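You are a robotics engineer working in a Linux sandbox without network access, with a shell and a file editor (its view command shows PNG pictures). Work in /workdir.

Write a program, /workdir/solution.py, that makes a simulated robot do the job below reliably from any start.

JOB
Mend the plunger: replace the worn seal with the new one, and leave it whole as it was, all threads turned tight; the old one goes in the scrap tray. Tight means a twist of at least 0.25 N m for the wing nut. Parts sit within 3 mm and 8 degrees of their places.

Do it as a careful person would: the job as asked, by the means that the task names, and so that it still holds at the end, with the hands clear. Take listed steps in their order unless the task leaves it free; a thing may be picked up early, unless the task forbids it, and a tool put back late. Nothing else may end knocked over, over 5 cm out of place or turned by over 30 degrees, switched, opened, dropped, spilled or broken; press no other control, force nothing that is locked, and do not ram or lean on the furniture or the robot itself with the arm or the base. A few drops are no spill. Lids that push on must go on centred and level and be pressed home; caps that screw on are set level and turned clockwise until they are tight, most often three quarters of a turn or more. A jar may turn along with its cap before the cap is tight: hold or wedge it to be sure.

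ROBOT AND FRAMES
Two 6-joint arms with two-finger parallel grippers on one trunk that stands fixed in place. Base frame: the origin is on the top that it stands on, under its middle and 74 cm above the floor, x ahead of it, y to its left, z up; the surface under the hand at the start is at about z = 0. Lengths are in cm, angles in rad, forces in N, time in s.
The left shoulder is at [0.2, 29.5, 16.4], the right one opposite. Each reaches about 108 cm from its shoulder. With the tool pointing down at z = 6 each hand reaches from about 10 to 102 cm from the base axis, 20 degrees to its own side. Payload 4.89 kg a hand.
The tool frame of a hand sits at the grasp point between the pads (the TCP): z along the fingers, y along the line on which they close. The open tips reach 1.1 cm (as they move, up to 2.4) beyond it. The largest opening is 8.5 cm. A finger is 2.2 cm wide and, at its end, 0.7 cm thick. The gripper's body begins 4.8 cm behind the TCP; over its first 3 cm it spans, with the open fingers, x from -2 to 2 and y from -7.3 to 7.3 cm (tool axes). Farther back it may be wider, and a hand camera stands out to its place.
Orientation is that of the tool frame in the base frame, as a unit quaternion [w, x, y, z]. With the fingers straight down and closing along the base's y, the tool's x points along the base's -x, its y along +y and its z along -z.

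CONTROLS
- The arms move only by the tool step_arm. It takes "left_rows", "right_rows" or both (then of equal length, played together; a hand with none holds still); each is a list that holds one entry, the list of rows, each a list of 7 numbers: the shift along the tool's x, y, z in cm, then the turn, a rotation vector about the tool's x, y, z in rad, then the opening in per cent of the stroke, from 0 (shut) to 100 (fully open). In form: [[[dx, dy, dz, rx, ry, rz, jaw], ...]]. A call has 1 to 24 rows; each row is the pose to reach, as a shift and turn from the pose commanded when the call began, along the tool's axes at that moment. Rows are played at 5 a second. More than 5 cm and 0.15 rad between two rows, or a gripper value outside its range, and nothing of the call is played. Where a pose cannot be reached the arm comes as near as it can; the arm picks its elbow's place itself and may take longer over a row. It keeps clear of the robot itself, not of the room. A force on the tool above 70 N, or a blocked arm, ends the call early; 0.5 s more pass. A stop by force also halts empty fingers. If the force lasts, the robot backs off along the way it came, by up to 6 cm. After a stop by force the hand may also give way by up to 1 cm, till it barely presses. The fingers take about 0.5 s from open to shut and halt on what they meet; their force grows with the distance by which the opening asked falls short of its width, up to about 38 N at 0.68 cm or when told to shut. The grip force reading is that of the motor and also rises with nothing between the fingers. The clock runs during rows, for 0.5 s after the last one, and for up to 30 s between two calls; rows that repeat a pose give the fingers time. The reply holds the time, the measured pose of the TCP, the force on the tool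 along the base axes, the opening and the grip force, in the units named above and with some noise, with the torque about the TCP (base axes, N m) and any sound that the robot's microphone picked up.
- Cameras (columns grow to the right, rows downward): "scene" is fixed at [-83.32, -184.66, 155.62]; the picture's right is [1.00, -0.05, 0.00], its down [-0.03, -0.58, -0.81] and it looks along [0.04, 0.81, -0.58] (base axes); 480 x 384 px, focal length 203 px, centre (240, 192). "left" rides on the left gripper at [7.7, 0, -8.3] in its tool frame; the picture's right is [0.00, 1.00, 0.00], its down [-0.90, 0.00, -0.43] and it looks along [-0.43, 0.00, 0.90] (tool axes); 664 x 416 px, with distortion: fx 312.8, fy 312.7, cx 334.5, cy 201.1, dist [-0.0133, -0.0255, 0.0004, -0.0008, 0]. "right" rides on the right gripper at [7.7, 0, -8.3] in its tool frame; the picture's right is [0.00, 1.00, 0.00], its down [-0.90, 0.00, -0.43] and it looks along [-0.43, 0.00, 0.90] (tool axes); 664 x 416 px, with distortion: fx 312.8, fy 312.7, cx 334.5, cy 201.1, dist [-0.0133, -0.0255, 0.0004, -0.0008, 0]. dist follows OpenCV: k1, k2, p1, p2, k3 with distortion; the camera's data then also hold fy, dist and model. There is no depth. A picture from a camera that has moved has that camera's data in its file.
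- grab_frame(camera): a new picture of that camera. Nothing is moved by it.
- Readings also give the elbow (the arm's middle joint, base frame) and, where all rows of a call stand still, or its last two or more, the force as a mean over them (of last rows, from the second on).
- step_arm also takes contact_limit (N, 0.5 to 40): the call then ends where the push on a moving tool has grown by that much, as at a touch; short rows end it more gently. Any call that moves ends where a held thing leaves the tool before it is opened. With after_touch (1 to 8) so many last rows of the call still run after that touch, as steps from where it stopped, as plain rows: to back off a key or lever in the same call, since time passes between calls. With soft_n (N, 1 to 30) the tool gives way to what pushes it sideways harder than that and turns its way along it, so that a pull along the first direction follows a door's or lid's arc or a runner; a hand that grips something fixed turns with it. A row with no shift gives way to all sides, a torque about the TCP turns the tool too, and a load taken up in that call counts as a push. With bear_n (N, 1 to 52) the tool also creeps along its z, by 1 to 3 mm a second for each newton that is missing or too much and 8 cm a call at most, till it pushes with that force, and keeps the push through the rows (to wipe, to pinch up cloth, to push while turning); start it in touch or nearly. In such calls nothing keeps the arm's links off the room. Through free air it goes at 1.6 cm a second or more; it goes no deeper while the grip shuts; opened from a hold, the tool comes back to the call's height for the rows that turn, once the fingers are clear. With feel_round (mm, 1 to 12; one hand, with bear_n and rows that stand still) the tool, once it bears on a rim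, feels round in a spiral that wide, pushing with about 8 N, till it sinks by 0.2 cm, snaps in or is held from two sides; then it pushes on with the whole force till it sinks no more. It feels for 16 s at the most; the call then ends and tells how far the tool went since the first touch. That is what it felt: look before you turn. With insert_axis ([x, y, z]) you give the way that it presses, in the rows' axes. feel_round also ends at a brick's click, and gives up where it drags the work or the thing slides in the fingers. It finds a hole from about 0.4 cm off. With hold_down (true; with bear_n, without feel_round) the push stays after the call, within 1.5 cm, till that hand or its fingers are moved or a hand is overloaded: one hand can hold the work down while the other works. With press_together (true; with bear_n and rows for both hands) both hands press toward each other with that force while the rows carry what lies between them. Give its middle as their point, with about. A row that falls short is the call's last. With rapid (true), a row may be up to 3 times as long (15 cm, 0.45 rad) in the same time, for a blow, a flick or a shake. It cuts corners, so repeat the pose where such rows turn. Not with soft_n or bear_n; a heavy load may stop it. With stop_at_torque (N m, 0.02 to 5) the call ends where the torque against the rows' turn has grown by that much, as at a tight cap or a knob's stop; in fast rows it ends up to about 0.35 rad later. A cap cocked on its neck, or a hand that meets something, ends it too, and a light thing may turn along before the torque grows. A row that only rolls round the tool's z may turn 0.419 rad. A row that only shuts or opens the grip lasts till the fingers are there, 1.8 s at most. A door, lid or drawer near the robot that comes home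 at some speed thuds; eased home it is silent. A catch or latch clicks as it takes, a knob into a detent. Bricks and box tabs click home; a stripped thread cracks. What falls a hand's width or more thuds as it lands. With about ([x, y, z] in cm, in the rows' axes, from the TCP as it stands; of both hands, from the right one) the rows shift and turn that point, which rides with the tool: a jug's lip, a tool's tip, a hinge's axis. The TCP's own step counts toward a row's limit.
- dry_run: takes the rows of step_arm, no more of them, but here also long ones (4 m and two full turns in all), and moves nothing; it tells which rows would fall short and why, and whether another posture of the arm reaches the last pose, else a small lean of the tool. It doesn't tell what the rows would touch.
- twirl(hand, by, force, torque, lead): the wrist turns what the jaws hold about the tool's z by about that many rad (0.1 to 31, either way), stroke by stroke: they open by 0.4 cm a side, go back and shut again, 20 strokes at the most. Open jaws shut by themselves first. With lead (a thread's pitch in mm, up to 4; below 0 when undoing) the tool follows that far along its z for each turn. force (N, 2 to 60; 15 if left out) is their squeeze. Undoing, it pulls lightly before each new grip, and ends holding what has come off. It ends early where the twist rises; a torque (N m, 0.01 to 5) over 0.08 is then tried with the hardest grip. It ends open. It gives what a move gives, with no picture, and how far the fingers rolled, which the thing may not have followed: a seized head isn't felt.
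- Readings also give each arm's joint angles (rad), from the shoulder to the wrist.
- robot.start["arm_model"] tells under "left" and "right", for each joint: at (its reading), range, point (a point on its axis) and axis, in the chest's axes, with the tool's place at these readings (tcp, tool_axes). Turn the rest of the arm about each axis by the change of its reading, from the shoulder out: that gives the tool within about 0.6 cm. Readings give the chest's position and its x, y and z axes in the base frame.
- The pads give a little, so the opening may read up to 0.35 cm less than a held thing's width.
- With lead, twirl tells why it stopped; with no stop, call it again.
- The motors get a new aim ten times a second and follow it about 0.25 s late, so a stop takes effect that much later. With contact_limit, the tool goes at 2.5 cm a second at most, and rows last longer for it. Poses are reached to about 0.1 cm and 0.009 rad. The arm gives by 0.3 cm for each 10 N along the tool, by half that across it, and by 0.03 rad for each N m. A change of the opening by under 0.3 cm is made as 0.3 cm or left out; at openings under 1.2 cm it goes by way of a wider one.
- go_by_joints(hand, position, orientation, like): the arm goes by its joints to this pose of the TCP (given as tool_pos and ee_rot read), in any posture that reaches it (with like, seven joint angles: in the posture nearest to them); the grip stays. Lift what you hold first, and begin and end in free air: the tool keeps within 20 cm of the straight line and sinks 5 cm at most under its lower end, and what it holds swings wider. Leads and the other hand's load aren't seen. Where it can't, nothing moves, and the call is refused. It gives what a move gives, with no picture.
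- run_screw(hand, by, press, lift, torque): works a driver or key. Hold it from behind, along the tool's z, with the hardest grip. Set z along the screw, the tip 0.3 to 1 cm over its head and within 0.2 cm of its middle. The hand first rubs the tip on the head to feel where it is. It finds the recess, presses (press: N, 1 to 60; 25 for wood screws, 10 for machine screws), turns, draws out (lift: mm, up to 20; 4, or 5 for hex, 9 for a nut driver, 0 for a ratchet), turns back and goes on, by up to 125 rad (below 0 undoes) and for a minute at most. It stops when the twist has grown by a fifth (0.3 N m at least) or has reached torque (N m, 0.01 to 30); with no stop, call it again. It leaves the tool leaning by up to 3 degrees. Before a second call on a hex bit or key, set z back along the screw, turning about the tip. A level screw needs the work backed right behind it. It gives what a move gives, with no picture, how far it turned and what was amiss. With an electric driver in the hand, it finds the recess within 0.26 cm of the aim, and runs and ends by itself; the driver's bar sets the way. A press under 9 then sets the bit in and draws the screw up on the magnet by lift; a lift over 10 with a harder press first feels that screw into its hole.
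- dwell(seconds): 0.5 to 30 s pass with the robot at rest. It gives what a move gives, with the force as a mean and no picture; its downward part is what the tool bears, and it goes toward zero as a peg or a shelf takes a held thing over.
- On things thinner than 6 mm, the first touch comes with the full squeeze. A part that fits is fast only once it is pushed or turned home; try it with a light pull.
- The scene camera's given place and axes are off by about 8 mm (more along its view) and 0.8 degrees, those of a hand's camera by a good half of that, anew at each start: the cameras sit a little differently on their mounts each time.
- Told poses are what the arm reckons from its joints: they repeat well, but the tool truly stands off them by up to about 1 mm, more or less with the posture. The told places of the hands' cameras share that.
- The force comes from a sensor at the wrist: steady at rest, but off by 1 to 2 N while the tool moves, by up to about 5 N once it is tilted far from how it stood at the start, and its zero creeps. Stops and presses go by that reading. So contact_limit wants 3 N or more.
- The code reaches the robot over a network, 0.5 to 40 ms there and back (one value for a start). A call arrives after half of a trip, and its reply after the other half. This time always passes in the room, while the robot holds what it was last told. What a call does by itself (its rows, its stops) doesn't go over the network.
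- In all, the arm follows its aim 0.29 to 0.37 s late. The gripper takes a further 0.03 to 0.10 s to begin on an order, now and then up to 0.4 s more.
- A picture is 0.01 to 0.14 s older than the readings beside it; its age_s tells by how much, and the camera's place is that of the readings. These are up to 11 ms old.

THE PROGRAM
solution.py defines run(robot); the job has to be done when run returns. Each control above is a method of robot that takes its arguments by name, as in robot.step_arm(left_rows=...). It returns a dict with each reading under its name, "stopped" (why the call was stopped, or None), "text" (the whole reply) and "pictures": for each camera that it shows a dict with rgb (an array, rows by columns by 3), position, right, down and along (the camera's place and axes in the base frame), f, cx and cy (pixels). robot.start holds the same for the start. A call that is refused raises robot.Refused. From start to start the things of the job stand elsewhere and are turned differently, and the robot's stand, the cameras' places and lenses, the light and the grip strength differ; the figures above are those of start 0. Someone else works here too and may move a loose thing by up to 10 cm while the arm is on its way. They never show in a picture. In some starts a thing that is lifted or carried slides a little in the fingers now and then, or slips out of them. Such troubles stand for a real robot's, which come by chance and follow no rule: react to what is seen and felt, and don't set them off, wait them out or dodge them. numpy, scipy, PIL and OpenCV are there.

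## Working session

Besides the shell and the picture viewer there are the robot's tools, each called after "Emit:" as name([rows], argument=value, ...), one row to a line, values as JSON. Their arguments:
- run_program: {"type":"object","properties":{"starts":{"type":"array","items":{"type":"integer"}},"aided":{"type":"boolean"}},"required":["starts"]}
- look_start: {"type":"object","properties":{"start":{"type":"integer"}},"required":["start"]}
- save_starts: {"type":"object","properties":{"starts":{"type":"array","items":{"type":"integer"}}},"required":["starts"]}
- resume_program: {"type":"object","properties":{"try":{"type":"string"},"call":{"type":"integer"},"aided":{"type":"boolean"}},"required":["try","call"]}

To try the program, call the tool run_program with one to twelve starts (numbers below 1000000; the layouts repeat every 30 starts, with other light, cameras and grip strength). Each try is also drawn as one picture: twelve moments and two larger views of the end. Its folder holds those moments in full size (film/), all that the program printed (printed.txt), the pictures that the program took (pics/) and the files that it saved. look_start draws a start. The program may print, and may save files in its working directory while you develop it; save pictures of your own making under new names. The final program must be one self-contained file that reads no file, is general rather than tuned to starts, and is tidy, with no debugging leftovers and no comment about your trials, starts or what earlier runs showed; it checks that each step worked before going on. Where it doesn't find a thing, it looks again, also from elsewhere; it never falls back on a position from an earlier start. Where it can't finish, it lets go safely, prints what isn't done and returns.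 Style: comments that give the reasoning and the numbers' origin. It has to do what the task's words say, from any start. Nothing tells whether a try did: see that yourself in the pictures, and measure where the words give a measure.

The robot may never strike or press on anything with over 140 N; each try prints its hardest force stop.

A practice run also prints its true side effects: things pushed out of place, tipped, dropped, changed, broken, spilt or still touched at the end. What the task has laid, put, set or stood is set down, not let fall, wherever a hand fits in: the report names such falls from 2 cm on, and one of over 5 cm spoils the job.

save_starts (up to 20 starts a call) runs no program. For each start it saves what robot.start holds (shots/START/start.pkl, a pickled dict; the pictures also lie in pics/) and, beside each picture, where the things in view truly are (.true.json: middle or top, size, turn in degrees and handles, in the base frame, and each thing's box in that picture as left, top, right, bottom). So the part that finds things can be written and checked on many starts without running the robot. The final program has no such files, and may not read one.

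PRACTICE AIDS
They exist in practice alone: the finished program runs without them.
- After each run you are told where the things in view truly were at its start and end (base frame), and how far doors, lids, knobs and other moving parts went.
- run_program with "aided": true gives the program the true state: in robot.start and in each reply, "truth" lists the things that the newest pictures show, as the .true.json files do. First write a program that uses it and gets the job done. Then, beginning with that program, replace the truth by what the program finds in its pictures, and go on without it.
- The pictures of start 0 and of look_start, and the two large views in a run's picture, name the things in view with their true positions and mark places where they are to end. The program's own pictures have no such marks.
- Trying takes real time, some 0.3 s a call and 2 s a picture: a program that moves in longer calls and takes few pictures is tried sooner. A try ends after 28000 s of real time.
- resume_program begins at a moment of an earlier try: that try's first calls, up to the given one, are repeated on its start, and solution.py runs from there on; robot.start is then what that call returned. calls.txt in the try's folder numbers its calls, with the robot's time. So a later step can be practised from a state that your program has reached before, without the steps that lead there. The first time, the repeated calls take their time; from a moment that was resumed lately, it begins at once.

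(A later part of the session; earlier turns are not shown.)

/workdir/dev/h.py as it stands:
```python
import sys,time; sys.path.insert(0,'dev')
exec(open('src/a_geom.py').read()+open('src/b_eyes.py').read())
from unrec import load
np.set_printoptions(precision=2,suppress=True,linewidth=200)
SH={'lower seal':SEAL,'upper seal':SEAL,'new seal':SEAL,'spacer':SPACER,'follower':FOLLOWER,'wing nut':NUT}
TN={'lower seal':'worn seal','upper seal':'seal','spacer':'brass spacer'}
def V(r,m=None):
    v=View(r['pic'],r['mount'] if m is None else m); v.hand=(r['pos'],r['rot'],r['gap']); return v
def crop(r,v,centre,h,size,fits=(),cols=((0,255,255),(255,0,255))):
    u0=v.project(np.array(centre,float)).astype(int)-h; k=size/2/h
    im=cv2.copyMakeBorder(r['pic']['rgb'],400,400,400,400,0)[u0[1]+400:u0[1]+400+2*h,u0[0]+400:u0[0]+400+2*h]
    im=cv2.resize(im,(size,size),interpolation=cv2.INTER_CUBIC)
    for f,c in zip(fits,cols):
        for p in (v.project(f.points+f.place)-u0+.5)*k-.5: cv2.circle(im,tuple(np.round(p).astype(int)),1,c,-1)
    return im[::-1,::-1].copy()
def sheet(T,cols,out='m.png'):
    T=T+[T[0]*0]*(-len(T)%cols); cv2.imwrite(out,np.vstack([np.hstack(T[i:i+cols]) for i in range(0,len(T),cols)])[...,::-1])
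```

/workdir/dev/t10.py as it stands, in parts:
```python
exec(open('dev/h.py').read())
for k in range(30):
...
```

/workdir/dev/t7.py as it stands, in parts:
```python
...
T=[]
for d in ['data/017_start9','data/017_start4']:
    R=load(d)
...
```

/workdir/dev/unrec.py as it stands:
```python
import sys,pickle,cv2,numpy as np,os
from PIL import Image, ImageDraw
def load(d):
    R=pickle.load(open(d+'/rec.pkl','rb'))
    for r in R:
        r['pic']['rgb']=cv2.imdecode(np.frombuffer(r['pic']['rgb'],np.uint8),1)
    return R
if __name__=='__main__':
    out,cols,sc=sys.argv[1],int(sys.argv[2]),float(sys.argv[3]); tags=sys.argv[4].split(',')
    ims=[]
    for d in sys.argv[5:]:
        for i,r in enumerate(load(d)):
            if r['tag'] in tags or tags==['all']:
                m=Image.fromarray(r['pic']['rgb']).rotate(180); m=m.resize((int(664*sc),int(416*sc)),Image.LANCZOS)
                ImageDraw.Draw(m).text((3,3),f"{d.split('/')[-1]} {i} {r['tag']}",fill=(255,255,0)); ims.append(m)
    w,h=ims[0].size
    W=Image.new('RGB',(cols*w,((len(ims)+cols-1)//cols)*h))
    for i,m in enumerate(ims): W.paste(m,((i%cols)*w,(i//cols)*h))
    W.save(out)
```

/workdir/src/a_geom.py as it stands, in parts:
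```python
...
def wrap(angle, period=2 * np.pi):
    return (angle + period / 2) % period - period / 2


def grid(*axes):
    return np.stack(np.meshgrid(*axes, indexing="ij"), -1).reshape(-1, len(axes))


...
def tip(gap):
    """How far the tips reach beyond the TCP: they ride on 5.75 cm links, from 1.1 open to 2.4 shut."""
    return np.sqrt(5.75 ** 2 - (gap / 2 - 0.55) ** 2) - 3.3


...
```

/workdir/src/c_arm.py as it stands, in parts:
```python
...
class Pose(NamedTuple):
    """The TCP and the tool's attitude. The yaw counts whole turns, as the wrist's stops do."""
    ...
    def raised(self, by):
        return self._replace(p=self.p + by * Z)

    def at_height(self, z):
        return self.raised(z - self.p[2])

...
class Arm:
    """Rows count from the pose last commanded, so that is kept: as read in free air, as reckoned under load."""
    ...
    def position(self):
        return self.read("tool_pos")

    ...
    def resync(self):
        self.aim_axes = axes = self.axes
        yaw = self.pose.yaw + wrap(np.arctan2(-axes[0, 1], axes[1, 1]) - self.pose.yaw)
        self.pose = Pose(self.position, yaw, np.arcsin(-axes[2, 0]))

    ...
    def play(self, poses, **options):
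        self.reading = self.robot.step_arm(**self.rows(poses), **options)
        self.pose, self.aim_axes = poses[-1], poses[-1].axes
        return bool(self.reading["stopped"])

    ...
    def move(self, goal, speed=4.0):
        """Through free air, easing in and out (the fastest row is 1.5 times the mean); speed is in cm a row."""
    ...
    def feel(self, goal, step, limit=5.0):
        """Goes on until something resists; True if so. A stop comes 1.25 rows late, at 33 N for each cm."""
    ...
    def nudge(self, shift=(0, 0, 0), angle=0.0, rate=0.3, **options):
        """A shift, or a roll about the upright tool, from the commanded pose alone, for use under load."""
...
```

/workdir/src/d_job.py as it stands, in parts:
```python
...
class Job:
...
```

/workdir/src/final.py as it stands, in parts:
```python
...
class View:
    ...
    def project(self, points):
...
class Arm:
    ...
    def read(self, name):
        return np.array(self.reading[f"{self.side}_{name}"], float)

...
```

View /workdir/runs/021_start14/film.png

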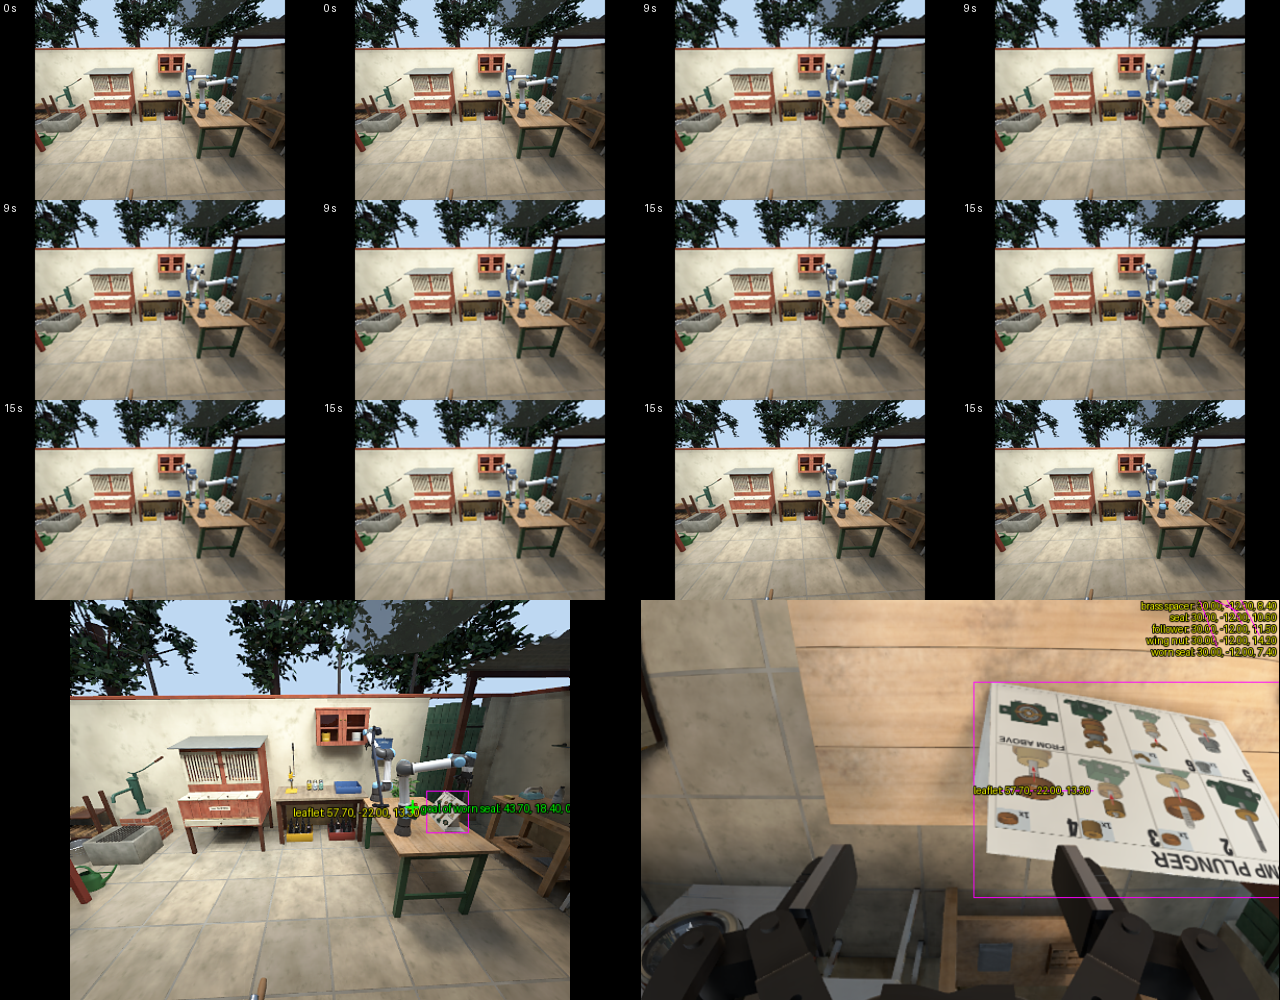

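```bash
cd /workdir && for k in 7 18; do echo == $k; grep -v dry runs/021_start$k/log.txt | grep -B14 FAIL | cut -c1-200; tail -17 runs/021_start$k/calls_dev.txt | cut -c1-150; done; grep "stop:" runs/021_start*/log.txt | grep -E "1[1-9]\.[0-9]+\] " | cut -c1-200 | head -40
```

```text
== 7
[127 261] take_off spacer
[130 266]   approach (array([25.06, -6.93, 10.7 ]), np.float64(0.79), 0.0)
[137 282] lay_down 
[140 288]   approach (array([44.96, 13.46,  3.7 ]), np.float64(0.79), np.float64(-0.0))
[141 288]   hold spacer pic 13 slid [0. 0. 0.] tilt 0.3 | err [-0.09 -0.06 -0.08] true tilt 0 
[141 288] set_down 
[143 293]   stop: row 9 touch; the commanded pose now lies on the row's line,  [44.95, 13.5, 3.76] [-0.2, 0.3, -2.1] gap 4.07
[145 297] take_off lower seal
[148 302]   approach (array([25.06, -6.93,  9.22]), np.float64(0.79), 0.0)
[154 316]   stop: row 16 touch; the commanded pose now lies on the row's line, [25.0, -6.92, 14.34] [0.3, 0.2, 0.3] gap 5.19
[156 319]   stop: row 5 touch; the commanded pose now lies on the row's line,  [25.0, -6.85, 14.31] [0.7, -2.9, -0.7] gap 5.19
[158 322]   stop: row 5 touch; the commanded pose now lies on the row's line,  [25.02, -6.86, 14.33] [-0.5, -1.0, -0.6] gap 5.19
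[160 324]   stop: row 5 touch; the commanded pose now lies on the row's line,  [24.97, -6.94, 14.34] [1.0, -0.4, -0.8] gap 5.19
[162 328]   stop: row 5 touch; the commanded pose now lies on the row's line,  [25.05, -6.86, 14.34] [0.1, -4.3, -0.8] gap 5.19
[162 328] FAIL Traceback (most recent call last):
144 294.7 ['set_down'] [44.95, 13.5, 3.76] [-0.28, 0.16, -0.46] [-0.02, -0.06, 0.02] 5.68 0.0
145 296.9 ['set_down'] [44.93, 13.46, 10.73] [-0.22, -0.04, -0.75] [0.0, -0.04, -0.02] 5.68 0.0
147 298.9 ['take_off'] [44.91, 13.42, 20.55] [0.0, -0.1, -0.49] [0.01, 0.03, -0.02] 6.89 0.1
148 302.1 ['take_off'] [25.08, -6.84, 20.55] [0.22, 0.07, -0.22] [-0.03, 0.06, 0.0] 6.89 0.0
149 303.4 ['take_off'] [24.99, -7.02, 18.55] [0.16, 0.3, -0.17] [-0.02, -0.01, 0.01] 6.89 0.1
150 308.2 ['take_off'] [25.18, -6.87, 10.68] [0.0, 0.1, 0.0] [0.0, 0.0, 0.0] 6.89 0.0
151 310.7 ['take_off'] [25.0, -6.85, 9.22] [-0.1, -0.3, -0.1] [0.05, -0.03, 0.01] 6.89 0.0
152 312.0 ['take_off'] [25.02, -6.87, 9.23] [0.26, -0.35, 0.18] [0.04, -0.05, 0.01] 5.19 21.2
154 315.8 ['take_off'] [25.0, -6.92, 14.34] [0.3, 0.2, 0.3] [-0.07, 0.01, 0.01] 5.19 21.7
155 317.2 ['take_off'] [25.03, -6.86, 14.22] [2.4, -3.3, 1.6] [-0.1, -0.12, 0.0] 5.19 21.1
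156 318.9 ['take_off'] [25.0, -6.85, 14.31] [0.7, -2.9, -0.7] [-0.1, -0.03, -0.01] 5.19 21.7
157 320.1 ['take_off'] [25.05, -6.86, 14.27] [1.6, -5.0, 1.1] [-0.13, -0.1, -0.01] 5.19 21.3
158 321.7 ['take_off'] [25.02, -6.86, 14.33] [-0.5, -1.0, -0.6] [-0.02, -0.05, -0.01] 5.19 21.0
159 322.9 ['take_off'] [24.98, -6.91, 14.21] [2.2, -0.9, 0.7] [-0.07, -0.09, 0.0] 5.19 21.1
160 324.5 ['take_off'] [24.97, -6.94, 14.34] [1.0, -0.4, -0.8] [-0.01, 0.01, 0.0] 5.19 21.3
161 326.0 ['take_off'] [25.04, -6.88, 14.24] [2.2, -6.3, 0.6] [-0.18, -0.05, 0.0] 5.19 21.4
162 327.6 ['take_off'] [25.05, -6.86, 14.34] [0.1, -4.3, -0.8] [-0.08, -0.02, 0.01] 5.19 21.3
== 18
[127 259] take_off spacer
[130 264]   approach (array([29.91,  3.09, 10.7 ]), np.float64(0.79), 0.0)
[137 279] lay_down 
[140 286]   approach (array([38.98, 25.48,  3.73]), np.float64(0.79), np.float64(-0.0))
[141 286]   hold spacer pic 13 slid [0. 0. 0.] tilt 0.0 | err [ 0.03  0.06 -0.2 ] true tilt 0 
[141 286] set_down 
[143 290]   stop: row 8 touch; the commanded pose now lies on the row's line,  [39.04, 25.49, 3.93] [-0.7, -0.5, -1.9] gap 4.08
[145 294] take_off lower seal
[148 299]   approach (array([29.91,  3.09,  9.22]), np.float64(0.79), 0.0)
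[154 312]   stop: row 16 touch; the commanded pose now lies on the row's line, [29.89, 3.07, 14.28] [-0.4, -0.4, -0.3] gap 5.2
[156 315]   stop: row 6 touch; the commanded pose now lies on the row's line,  [29.9, 3.08, 14.28] [-1.0, -1.3, -0.6] gap 5.2
[158 318]   stop: row 5 touch; the commanded pose now lies on the row's line,  [29.9, 3.09, 14.27] [-0.1, -0.2, -1.6] gap 5.2
[160 321]   stop: row 5 touch; the commanded pose now lies on the row's line,  [29.91, 3.06, 14.36] [-0.5, 0.4, -0.5] gap 5.2
[162 324]   stop: row 6 touch; the commanded pose now lies on the row's line,  [29.91, 3.08, 14.29] [-0.3, -1.2, -1.5] gap 5.2
[162 324] FAIL Traceback (most recent call last):
144 291.6 ['set_down'] [39.04, 25.49, 3.93] [-0.67, -0.43, -0.5] [0.05, -0.12, 0.05] 5.64 0.0
145 293.9 ['set_down'] [39.03, 25.53, 10.88] [-0.71, -0.38, -0.73] [0.08, -0.09, 0.01] 5.64 0.0
147 295.9 ['take_off'] [38.99, 25.46, 20.56] [-0.26, -0.08, -0.58] [-0.04, -0.08, 0.01] 6.84 0.1
148 298.7 ['take_off'] [29.8, 3.08, 20.41] [-0.3, -0.55, -0.66] [0.1, -0.02, 0.05] 6.84 0.0
149 300.0 ['take_off'] [29.91, 3.13, 18.53] [-0.82, -0.5, -0.25] [0.04, -0.14, 0.04] 6.84 0.2
150 304.8 ['take_off'] [29.96, 3.11, 10.72] [-0.5, -0.5, -0.1] [0.06, -0.07, 0.04] 6.84 0.0
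151 307.2 ['take_off'] [29.9, 3.11, 9.18] [-0.5, -0.5, -0.2] [0.06, -0.07, 0.03] 6.84 0.0
152 308.5 ['take_off'] [29.92, 3.09, 9.22] [-0.5, -0.78, -0.06] [0.09, -0.06, 0.03] 5.2 28.1
154 312.3 ['take_off'] [29.89, 3.07, 14.28] [-0.4, -0.4, -0.3] [0.04, -0.11, 0.05] 5.2 26.4
155 313.8 ['take_off'] [29.89, 3.1, 14.19] [-0.1, -2.7, 0.8] [0.0, -0.3, 0.03] 5.2 27.4
156 315.4 ['take_off'] [29.9, 3.08, 14.28] [-1.0, -1.3, -0.6] [0.1, -0.2, 0.03] 5.2 28.0
157 316.7 ['take_off'] [29.9, 3.1, 14.19] [-0.3, 0.0, -0.5] [-0.02, -0.08, 0.03] 5.2 27.3
158 318.3 ['take_off'] [29.9, 3.09, 14.27] [-0.1, -0.2, -1.6] [0.0, -0.01, 0.05] 5.2 27.5
159 319.5 ['take_off'] [29.88, 3.06, 14.18] [1.2, 0.0, 0.0] [-0.09, -0.26, 0.04] 5.2 28.1
160 321.1 ['take_off'] [29.91, 3.06, 14.36] [-0.5, 0.4, -0.5] [-0.07, -0.1, 0.01] 5.2 27.8
161 322.6 ['take_off'] [29.91, 3.1, 14.15] [1.7, -3.1, 0.2] [-0.05, -0.04, 0.01] 5.2 27.9
162 324.2 ['take_off'] [29.91, 3.08, 14.29] [-0.3, -1.2, -1.5] [0.07, -0.11, 0.03] 5.2 27.2
runs/021_start1/log.txt:[223 448]   stop: row 12 touch; the commanded pose now lies on the row's line, [30.15, -1.87, 12.25] [0.7, -0.3, 0.7] gap 5.2
runs/021_start1/log.txt:[243 483]   stop: row 11 touch; the commanded pose now lies on the row's line, [30.1, -1.95, 13.95] [1.3, -1.0, 0.5] gap 2.99
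runs/021_start1/log.txt:[263 512]   stop: row 8 touch; the commanded pose now lies on the row's line,  [29.97, -1.91, 16.53] [-0.4, -0.9, -0.6] gap 2.24
runs/021_start1/log.txt:[310 641]   stop: row 3 (right hand): the torque grew by the amount asked; the [29.98, -1.85, 15.52] [-0.3, -0.9, 0.4] gap 2.24
runs/021_start1/log.txt:[318 653]   stop: row 13 (right hand): the torque grew by the amount asked; th [30.04, -2.0, 15.61] [0.2, -0.9, -0.5] gap 3.64
runs/021_start18/log.txt:[154 312]   stop: row 16 touch; the commanded pose now lies on the row's line, [29.89, 3.07, 14.28] [-0.4, -0.4, -0.3] gap 5.2
runs/021_start18/log.txt:[156 315]   stop: row 6 touch; the commanded pose now lies on the row's line,  [29.9, 3.08, 14.28] [-1.0, -1.3, -0.6] gap 5.2
runs/021_start18/log.txt:[158 318]   stop: row 5 touch; the commanded pose now lies on the row's line,  [29.9, 3.09, 14.27] [-0.1, -0.2, -1.6] gap 5.2
runs/021_start18/log.txt:[160 321]   stop: row 5 touch; the commanded pose now lies on the row's line,  [29.91, 3.06, 14.36] [-0.5, 0.4, -0.5] gap 5.2
runs/021_start18/log.txt:[162 324]   stop: row 6 touch; the commanded pose now lies on the row's line,  [29.91, 3.08, 14.29] [-0.3, -1.2, -1.5] gap 5.2
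runs/021_start19/log.txt:[149 306]   stop:  [49.48, 26.95, 11.07] [0.5, -0.3, -2.2] gap 4.0 the right forearm leant on something, up to 10 N hardest press of base, trunk or arm so far: 72 N stops so f
runs/021_start19/log.txt:[158 325]   stop:  [23.98, 10.5, 11.29] [-0.1, 0.0, 0.3] gap 5.68 hardest press of base, trunk or arm so far: 72 N stops so far: 1
runs/021_start19/log.txt:[162 330]   stop:  [15.04, 2.92, 18.55] [0.4, -0.2, 0.2] gap 6.8 hardest press of base, trunk or arm so far: 72 N stops so far: 1
runs/021_start19/log.txt:[167 344]   stop:  [15.07, 2.9, 17.77] [0.4, 0.1, 0.2] gap 5.19 hardest press of base, trunk or arm so far: 72 N stops so far: 1
runs/021_start19/log.txt:[171 352]   stop:  [6.23, 21.27, 15.06] [0.6, 0.0, 0.9] gap 5.19 hardest press of base, trunk or arm so far: 72 N stops so far: 1
runs/021_start19/log.txt:[200 372]   stop:  [5.75, 21.94, 18.1] [0.5, -0.1, 0.3] gap 6.8 hardest press of base, trunk or arm so far: 72 N stops so far: 1
runs/021_start19/log.txt:[201 375]   stop:  [19.41, -0.11, 18.05] [0.1, 0.6, 0.4] gap 6.8 hardest press of base, trunk or arm so far: 72 N stops so far: 1
runs/021_start19/log.txt:[202 378]   stop:  [13.38, -22.34, 18.13] [-0.5, 1.1, -0.1] gap 6.8 hardest press of base, trunk or arm so far: 72 N stops so far: 1
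runs/021_start23/log.txt:[154 324]   stop: row 15 touch; the commanded pose now lies on the row's line, [19.89, -12.11, 14.26] [0.1, 0.3, -0.9] gap 5.2
runs/021_start23/log.txt:[156 327]   stop: row 6 touch; the commanded pose now lies on the row's line,  [19.94, -11.96, 14.34] [1.4, -0.5, -0.6] gap 5.2
runs/021_start23/log.txt:[227 465]   stop: row 11 touch; the commanded pose now lies on the row's line, [19.99, -12.06, 12.27] [0.5, 0.2, 0.4] gap 5.15
runs/021_start23/log.txt:[247 500]   stop: row 12 touch; the commanded pose now lies on the row's line, [19.97, -12.05, 13.95] [-0.1, 0.2, 0.6] gap 3.0
runs/021_start23/log.txt:[262 519]   stop: row 5 (right hand): the held thing left the tool; the comman [17.9, 7.34, 16.17] [-0.1, -0.3, -0.7] gap 1.25
runs/021_start7/log.txt:[154 316]   stop: row 16 touch; the commanded pose now lies on the row's line, [25.0, -6.92, 14.34] [0.3, 0.2, 0.3] gap 5.19
runs/021_start7/log.txt:[156 319]   stop: row 5 touch; the commanded pose now lies on the row's line,  [25.0, -6.85, 14.31] [0.7, -2.9, -0.7] gap 5.19
runs/021_start7/log.txt:[158 322]   stop: row 5 touch; the commanded pose now lies on the row's line,  [25.02, -6.86, 14.33] [-0.5, -1.0, -0.6] gap 5.19
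runs/021_start7/log.txt:[160 324]   stop: row 5 touch; the commanded pose now lies on the row's line,  [24.97, -6.94, 14.34] [1.0, -0.4, -0.8] gap 5.19
runs/021_start7/log.txt:[162 328]   stop: row 5 touch; the commanded pose now lies on the row's line,  [25.05, -6.86, 14.34] [0.1, -4.3, -0.8] gap 5.19
```

```bash
cd /workdir && cat > dev/t11.py <<'EOF'
exec(open('dev/h.py').read())
T=[]
for d,idx in [('021_start7',-1),('021_start18',-1),('017_start4',-1),('021_start23',-1),('021_start4',-1),('021_start19',-1)]:
    R=load('data/'+d); r=R[idx]
    im=r['pic']['rgb'][::-1,::-1].copy(); cv2.putText(im,d,(3,15),0,.5,(255,255,0),1); T.append(im)
sheet(T,2)
EOF
python dev/t11.py
```

```text
(no output)
```

View /workdir/m.png

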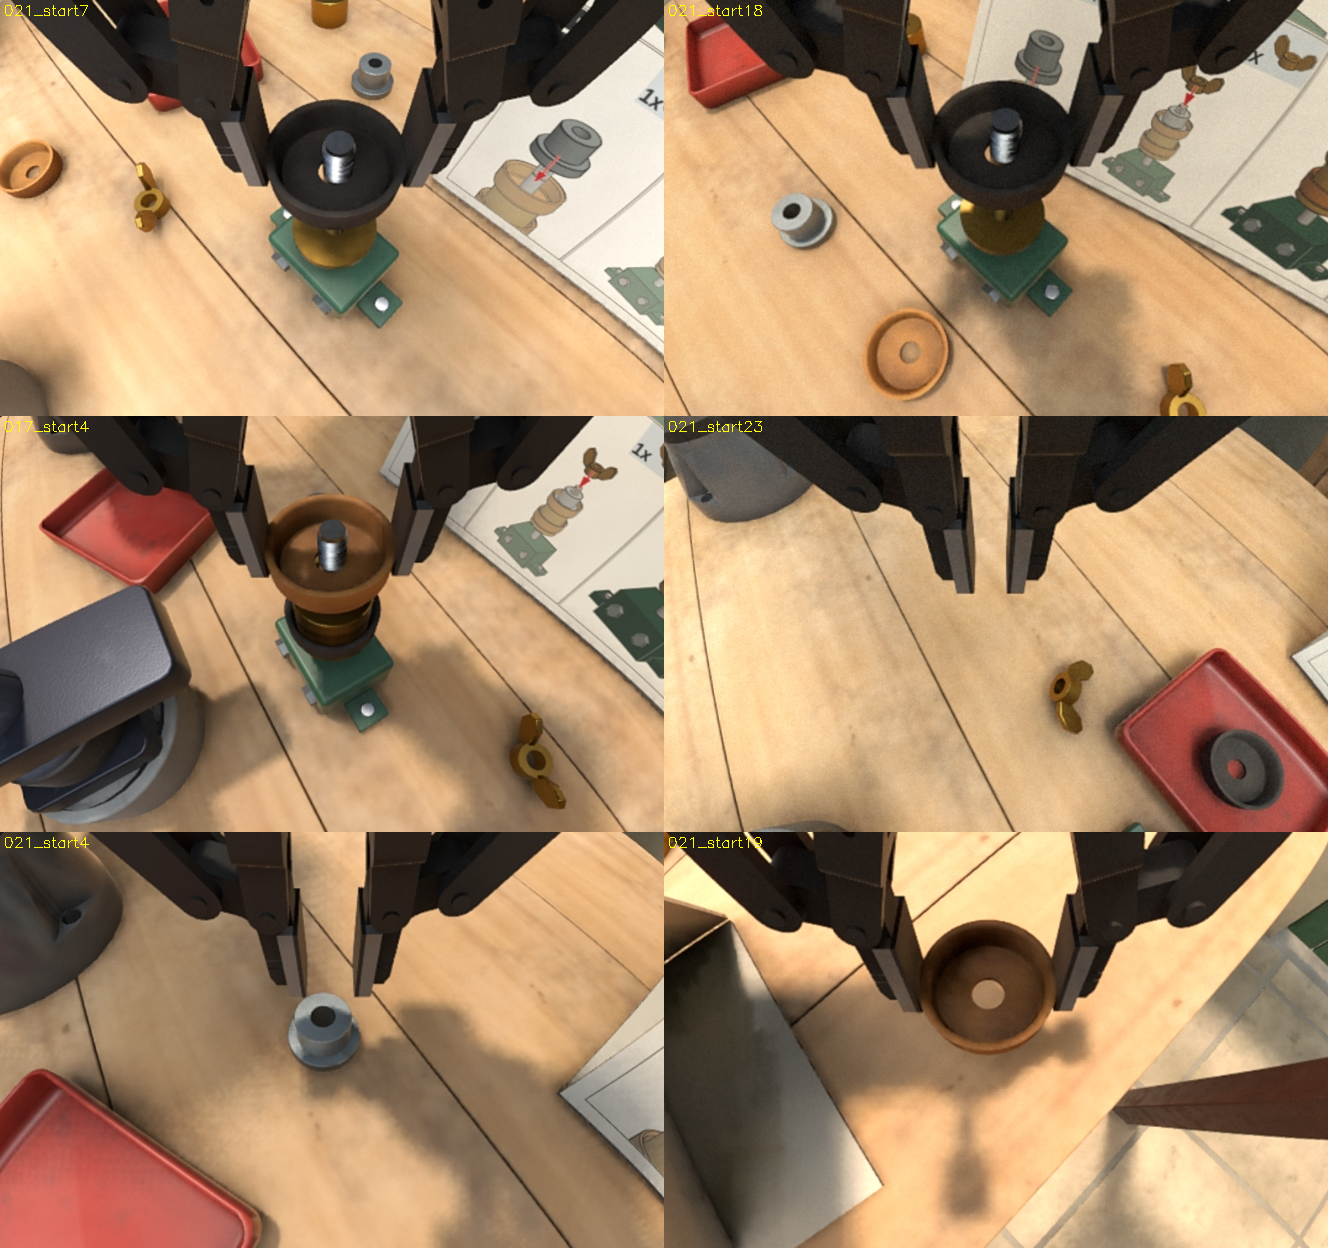

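```bash
cd /workdir && cat > dev/e11.py <<'EOF'
import time
def show(a,l):
    r=a.reading; print(l,r['time'],a.position,np.round(a.force,1),a.gap,r['stopped'],r.get('the right tool went since the first touch'))
def run(robot):
    np.set_printoptions(precision=2,suppress=True)
    a=Arm(robot,'right'); a.opening=4.2; show(a,'start')
    for rep in range(3):
        a.play([a.pose]*3,bear_n=5.0,feel_round=3.0,insert_axis=[0,0,-1]); a.resync(); show(a,'feel')
        if a.position[2]>14.6: break
    t=[t for t in robot.grab_frame(camera='right')['truth'] if t['name']=='worn seal']; print(t)
EOF
cat src/a_geom.py src/b_eyes.py src/c_arm.py src/d_job.py dev/e11.py > solution.py
```

```text
(no output)
```

Emit:
resume_program(try="021_start7", call=154, aided=true)

```text
start 7: the program ran to its end; ended at 328 s after 2 calls; force stops 0; side effects: pp worn is still touched; picture: runs/022_start7/film.png
truly, at the start (base frame, cm): brass spacer middle [25.0, -7.0, 8.4], turned -90.0 degrees; seal middle [25.0, -7.0, 10.6], turned -90.0 degrees; follower middle [25.0, -7.0, 11.5], turned -90.0 degrees; wing nut middle [25.0, -7.0, 14.2], turned -90.0 degrees; worn seal middle [25.0, -7.0, 7.4], turned -90.0 degrees; scrap tray top [30.5, 18.9, 0.4], turned -110.0 degrees; leaflet middle [46.1, -28.6, 13.3], turned -88.0 degrees
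truly, at the end (base frame, cm): new seal middle [9.5, -16.4, 0.8], turned -69.0 degrees; brass spacer middle [44.9, 13.5, 1.4], turned -90.0 degrees; seal middle [11.9, 16.4, 0.8], turned -75.0 degrees; follower middle [40.4, 3.0, 1.3], turned -90.0 degrees; wing nut middle [17.9, 6.0, 1.4], turned -121.0 degrees; worn seal middle [24.9, -7.0, 20.4], turned -90.0 degrees; scrap tray top [30.5, 18.9, 0.4], turned -110.0 degrees; leaflet middle [46.1, -28.6, 13.3], turned -88.0 degrees; scrap tray middle [30.5, 18.9, 1.2], turned -110.0 degrees
start 315.8 [25.03 -6.91 14.32] [0.3 0.2 0.3] 5.19 stopped in row 16 (right hand): the force on the tool changed by as much as was asked; the commanded pose now lies on the row's line, as far along as the tool got None
feel 328.5 [24.97 -6.95 22.25] [-0.1 -0.  -0.8] 5.19 None None
[{'name': 'worn seal', 'centre': [24.9, -7.0, 20.4], 'size': [5.2, 5.2, 1.6], 'yaw': -90.0, 'tilt': 1, 'foot_top_z': [19.6, 21.2]}]
```

```bash
cd /workdir && ls runs | tail -3 && cat > dev/e12.py <<'EOF'
def run(robot):
    np.set_printoptions(precision=2,suppress=True)
    j=Job(robot); a=j.arm
    def nut():
        t=[t for t in robot.grab_frame(camera='right')['truth'] if t['name']=='wing nut']; return (t[0]['yaw'],t[0]['centre'][2]) if t else None
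    y0=nut(); print('start',a.pose,y0)
    rod=np.array([30.06,-1.95,0]); a.opening=3.6
    yaw=np.radians(y0[0])-0.4; yaw=a.pose.yaw+wrap(yaw-a.pose.yaw,np.pi)
    pose=Pose(rod+(12.8+.5+tip(3.6))*Z,yaw)
    a.move(pose.at_height(20.5)); a.move(pose.raised(2.8)); a.feel(pose,0.3); zero=a.twist
    a.nudge(angle=-0.35,rate=0.05)
    for k in range(30):
        a.nudge(angle=-0.025); tw=a.twist-zero
        print('cw %.1f %.2f'%(np.degrees(a.pose.yaw),tw),a.gap,nut() if k%2 or tw>.2 else '')
        if tw>0.75: break
    a.nudge(angle=0.3); print('free',nut())
    a.nudge(angle=1.35,rate=0.1)
    for k in range(26):
        a.nudge(angle=0.04); tw=a.twist-zero
        print('ccw %.1f %.2f'%(np.degrees(a.pose.yaw),tw),a.gap,nut() if k%2 else '')
EOF
cat src/a_geom.py src/b_eyes.py src/c_arm.py src/d_job.py dev/e12.py > solution.py
```

```text
021_start4
021_start7
022_start7
```

Emit:
resume_program(try="021_start1", call=312, aided=true)

```text
start 1: the program ran to its end; ended at 726 s after 77 calls; force stops 0; side effects: pp nut is still touched; picture: runs/023_start1/film.png
truly, at the start (base frame, cm): worn seal middle [30.0, -2.0, 7.4], turned -90.0 degrees; scrap tray top [36.9, 31.3, 0.4], turned -89.0 degrees; leaflet middle [55.1, -26.4, 13.3], turned -95.0 degrees; scrap tray middle [36.9, 31.3, 1.2], turned -89.0 degrees
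truly, at the end (base frame, cm): new seal middle [30.0, -2.0, 7.4], turned 51.0 degrees; brass spacer middle [30.0, -2.0, 8.4], turned -91.0 degrees; seal middle [30.0, -1.9, 10.6], turned -105.0 degrees; follower middle [30.0, -2.0, 11.5], turned -90.0 degrees; wing nut middle [30.0, -2.0, 14.2], turned 160.0 degrees; scrap tray top [36.9, 31.3, 0.4], turned -89.0 degrees; leaflet middle [55.1, -26.4, 13.3], turned -95.0 degrees; scrap tray middle [36.9, 31.3, 1.2], turned -89.0 degrees
start Pose(p=array([29.98, -1.89, 20.47]), yaw=np.float64(1.9017919413735882), lean=np.float64(-0.007206837233503222)) (125.0, 14.2)
cw 80.4 0.04 3.64 
cw 79.0 0.01 3.64 (125.0, 14.2)
cw 77.6 0.00 3.64 
cw 76.1 0.03 3.64 (125.0, 14.2)
cw 74.7 0.01 3.64 
cw 73.3 0.03 3.64 (125.0, 14.2)
cw 71.8 0.21 3.71 (125.0, 14.2)
cw 70.4 0.32 3.77 (125.0, 14.2)
cw 69.0 0.01 3.64 
cw 67.6 0.09 3.67 (120.0, 14.2)
cw 66.1 0.31 3.77 (120.0, 14.2)
cw 64.7 0.10 3.64 (117.0, 14.2)
cw 63.3 0.28 3.71 (117.0, 14.2)
cw 61.8 0.66 3.71 (116.0, 14.2)
cw 61.4 0.22 3.84 (116.0, 14.2)
cw 60.0 0.72 3.71 (115.0, 14.2)
cw 58.6 0.90 3.67 (113.0, 14.2)
free (113.0, 14.2)
ccw 155.3 0.01 3.64 
ccw 157.6 0.01 3.64 (113.0, 14.2)
ccw 159.8 0.02 3.64 
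ccw 162.1 0.01 3.64 (113.0, 14.2)
ccw 164.4 0.01 3.64 
ccw 166.7 -0.15 3.71 (113.0, 14.2)
ccw 169.0 -0.71 3.77 
ccw 171.3 0.00 3.64 (124.0, 14.2)
ccw 173.6 0.02 3.64 
ccw 175.9 0.00 3.64 (124.0, 14.2)
ccw 178.2 -0.21 3.71 
ccw 180.4 -0.19 3.71 (127.0, 14.2)
ccw 182.7 -0.12 3.71 
ccw 185.0 -0.08 3.71 (132.0, 14.2)
ccw 187.3 -0.08 3.71 
ccw 189.6 -0.05 3.71 (137.0, 14.2)
ccw 191.9 -0.04 3.71 
ccw 194.2 -0.02 3.67 (142.0, 14.2)
ccw 196.5 -0.03 3.67 
ccw 198.8 -0.03 3.67 (146.0, 14.2)
ccw 201.1 -0.02 3.67 
ccw 203.4 -0.01 3.67 (151.0, 14.2)
ccw 205.7 -0.02 3.67 
ccw 208.0 -0.02 3.67 (155.0, 14.2)
ccw 210.2 -0.01 3.67 
ccw 212.5 -0.02 3.67 (160.0, 14.2)
```

```bash
cd /workdir && grep -h "  hold" runs/021_*/log.txt | sed 's/.*hold //; s/pic.*slid/ /' | awk '{printf "%s%s", $0, (NR%2?"  ||  ":"\n")}' | sed 's/true tilt/T/g; s/  */ /g; s/\[0. 0. 0.\]/-/g' | cut -c1-170; cat > dev/t12.py <<'EOF'
exec(open('dev/h.py').read())
def box(im,v,u0,k,lo,hi,c):
    P=grid(*zip(lo,hi))
    for i in range(8):
        for b in (1,2,4):
            if not i&b:
                q=(v.project(np.linspace(P[i],P[i|b],6))-u0+.5)*k-.5
                cv2.polylines(im,[np.round(q).astype(np.int32)],False,c,1)
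T=[]
for d,idx in [('021_start7',2),('021_start7',4),('021_start7',5),('021_start7',-1),('021_start28',4),('021_start18',-1)]:
    R=load('data/'+d); r=R[idx]; v=V(r,R[-1]['mount']); rod=R[-1]['rod']; h=85; size=520; k=size/2/h
    u0=v.project(rod+(0,0,3)).astype(int)-h
    im=cv2.copyMakeBorder(r['pic']['rgb'],400,400,400,400,0)[u0[1]+400:u0[1]+400+2*h,u0[0]+400:u0[0]+400+2*h]
    im=cv2.resize(im,(size,size),interpolation=cv2.INTER_CUBIC)
    box(im,v,u0,k,rod+(-2.5,-3.5,0),rod+(2.5,3.5,4.0),(0,255,255))
    box(im,v,u0,k,rod+(-1.2,-5.7,0),rod+(1.2,5.7,0.6),(255,0,255))
    box(im,v,u0,k,rod+(-3.2,-2.7,1.3),rod+(-2.5,2.7,2.8),(255,255,0))
    T.append(im[::-1,::-1].copy())
sheet(T,3)
EOF
python dev/t12.py
```

```text
wing nut - tilt 0.1 | err [ 0.15 -0.02 -0.31] T 0 SLIP || follower - tilt 0.2 | err [-0.19 -0. -0.06] T 0 
upper seal - tilt 0.1 | err [-0.1 0.01 -0.01] T 0 || spacer - tilt 0.3 | err [-0.15 0.01 0.04] T 0 
lower seal - tilt 0.5 | err [-0.11 0.01 0.04] T 0 || new seal - tilt 0.1 | err [-0.1 0.02 -0.03] T 0 
spacer - tilt 0.2 | err [-0.13 -0.04 -0.02] T 0 || upper seal - tilt 0.5 | err [-0.15 -0. -0.01] T 0 
follower - tilt 0.3 | err [-0.15 0.04 0.03] T 0 || wing nut - tilt 0.7 | err [-0.12 -0.01 0.02] T 1 
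wing nut - tilt 0.2 | err [ 0.02 -0.01 -0.08] T 2 || follower - tilt 0.4 | err [ 0. -0.01 -0. ] T 0 
upper seal - tilt 0.1 | err [-0.07 0.01 0.03] T 0 || spacer - tilt 0.0 | err [ 0.03 0.06 -0.2 ] T 0 
wing nut - tilt 0.5 | err [-0.06 -0. -0.01] T 0 || follower - tilt 0.3 | err [0.1 0.03 0.01] T 0 
upper seal - tilt 0.1 | err [0.05 0.02 0.01] T 0 || spacer [-0. -0. 0.45] tilt 0.6 | err [ 0.08 0.04 -0.14] T 0 SLIP
spacer - tilt 0.5 | err [ 0.11 0.03 -0.11] T 0 || lower seal - tilt 0.2 | err [ 0.08 -0. 0.01] T 0 
wing nut - tilt 0.1 | err [-0.19 -0.01 0.02] T 0 || follower - tilt 0.3 | err [ 0.08 -0.04 0.04] T 0 
upper seal - tilt 0.3 | err [ 0.01 -0.04 0.04] T 0 || spacer - tilt 0.0 | err [ 0.03 -0.05 0.02] T 1 
lower seal - tilt 0.4 | err [ 0.11 0.04 -0.02] T 1 || new seal - tilt 0.6 | err [ 0.1 -0.02 0.01] T 1 
spacer - tilt 0.6 | err [ 0.09 -0.01 -0.02] T 1 || upper seal - tilt 0.0 | err [ 0.1 -0.05 -0.02] T 0 
follower - tilt 0.3 | err [0.08 0.01 0.05] T 0 || wing nut - tilt 0.3 | err [0. 0.05 0.02] T 0 
follower - tilt 0.2 | err [-0.06 0.02 0.04] T 0 || upper seal - tilt 0.5 | err [-0.02 -0. 0.04] T 0 
spacer - tilt 0.1 | err [-0.08 0.02 -0.03] T 0 || lower seal - tilt 0.4 | err [-0.01 0.03 0.03] T 0 
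wing nut - tilt 0.1 | err [0.15 0.04 0.05] T 0 || wing nut - tilt 0.3 | err [-0.03 -0.07 0. ] T 0 
follower - tilt 0.3 | err [-0.07 -0.08 -0.04] T 0 || upper seal - tilt 0.2 | err [-0.12 -0.11 -0.06] T 0 
spacer - tilt 0.3 | err [-0.09 -0.06 -0.08] T 0 || 
```

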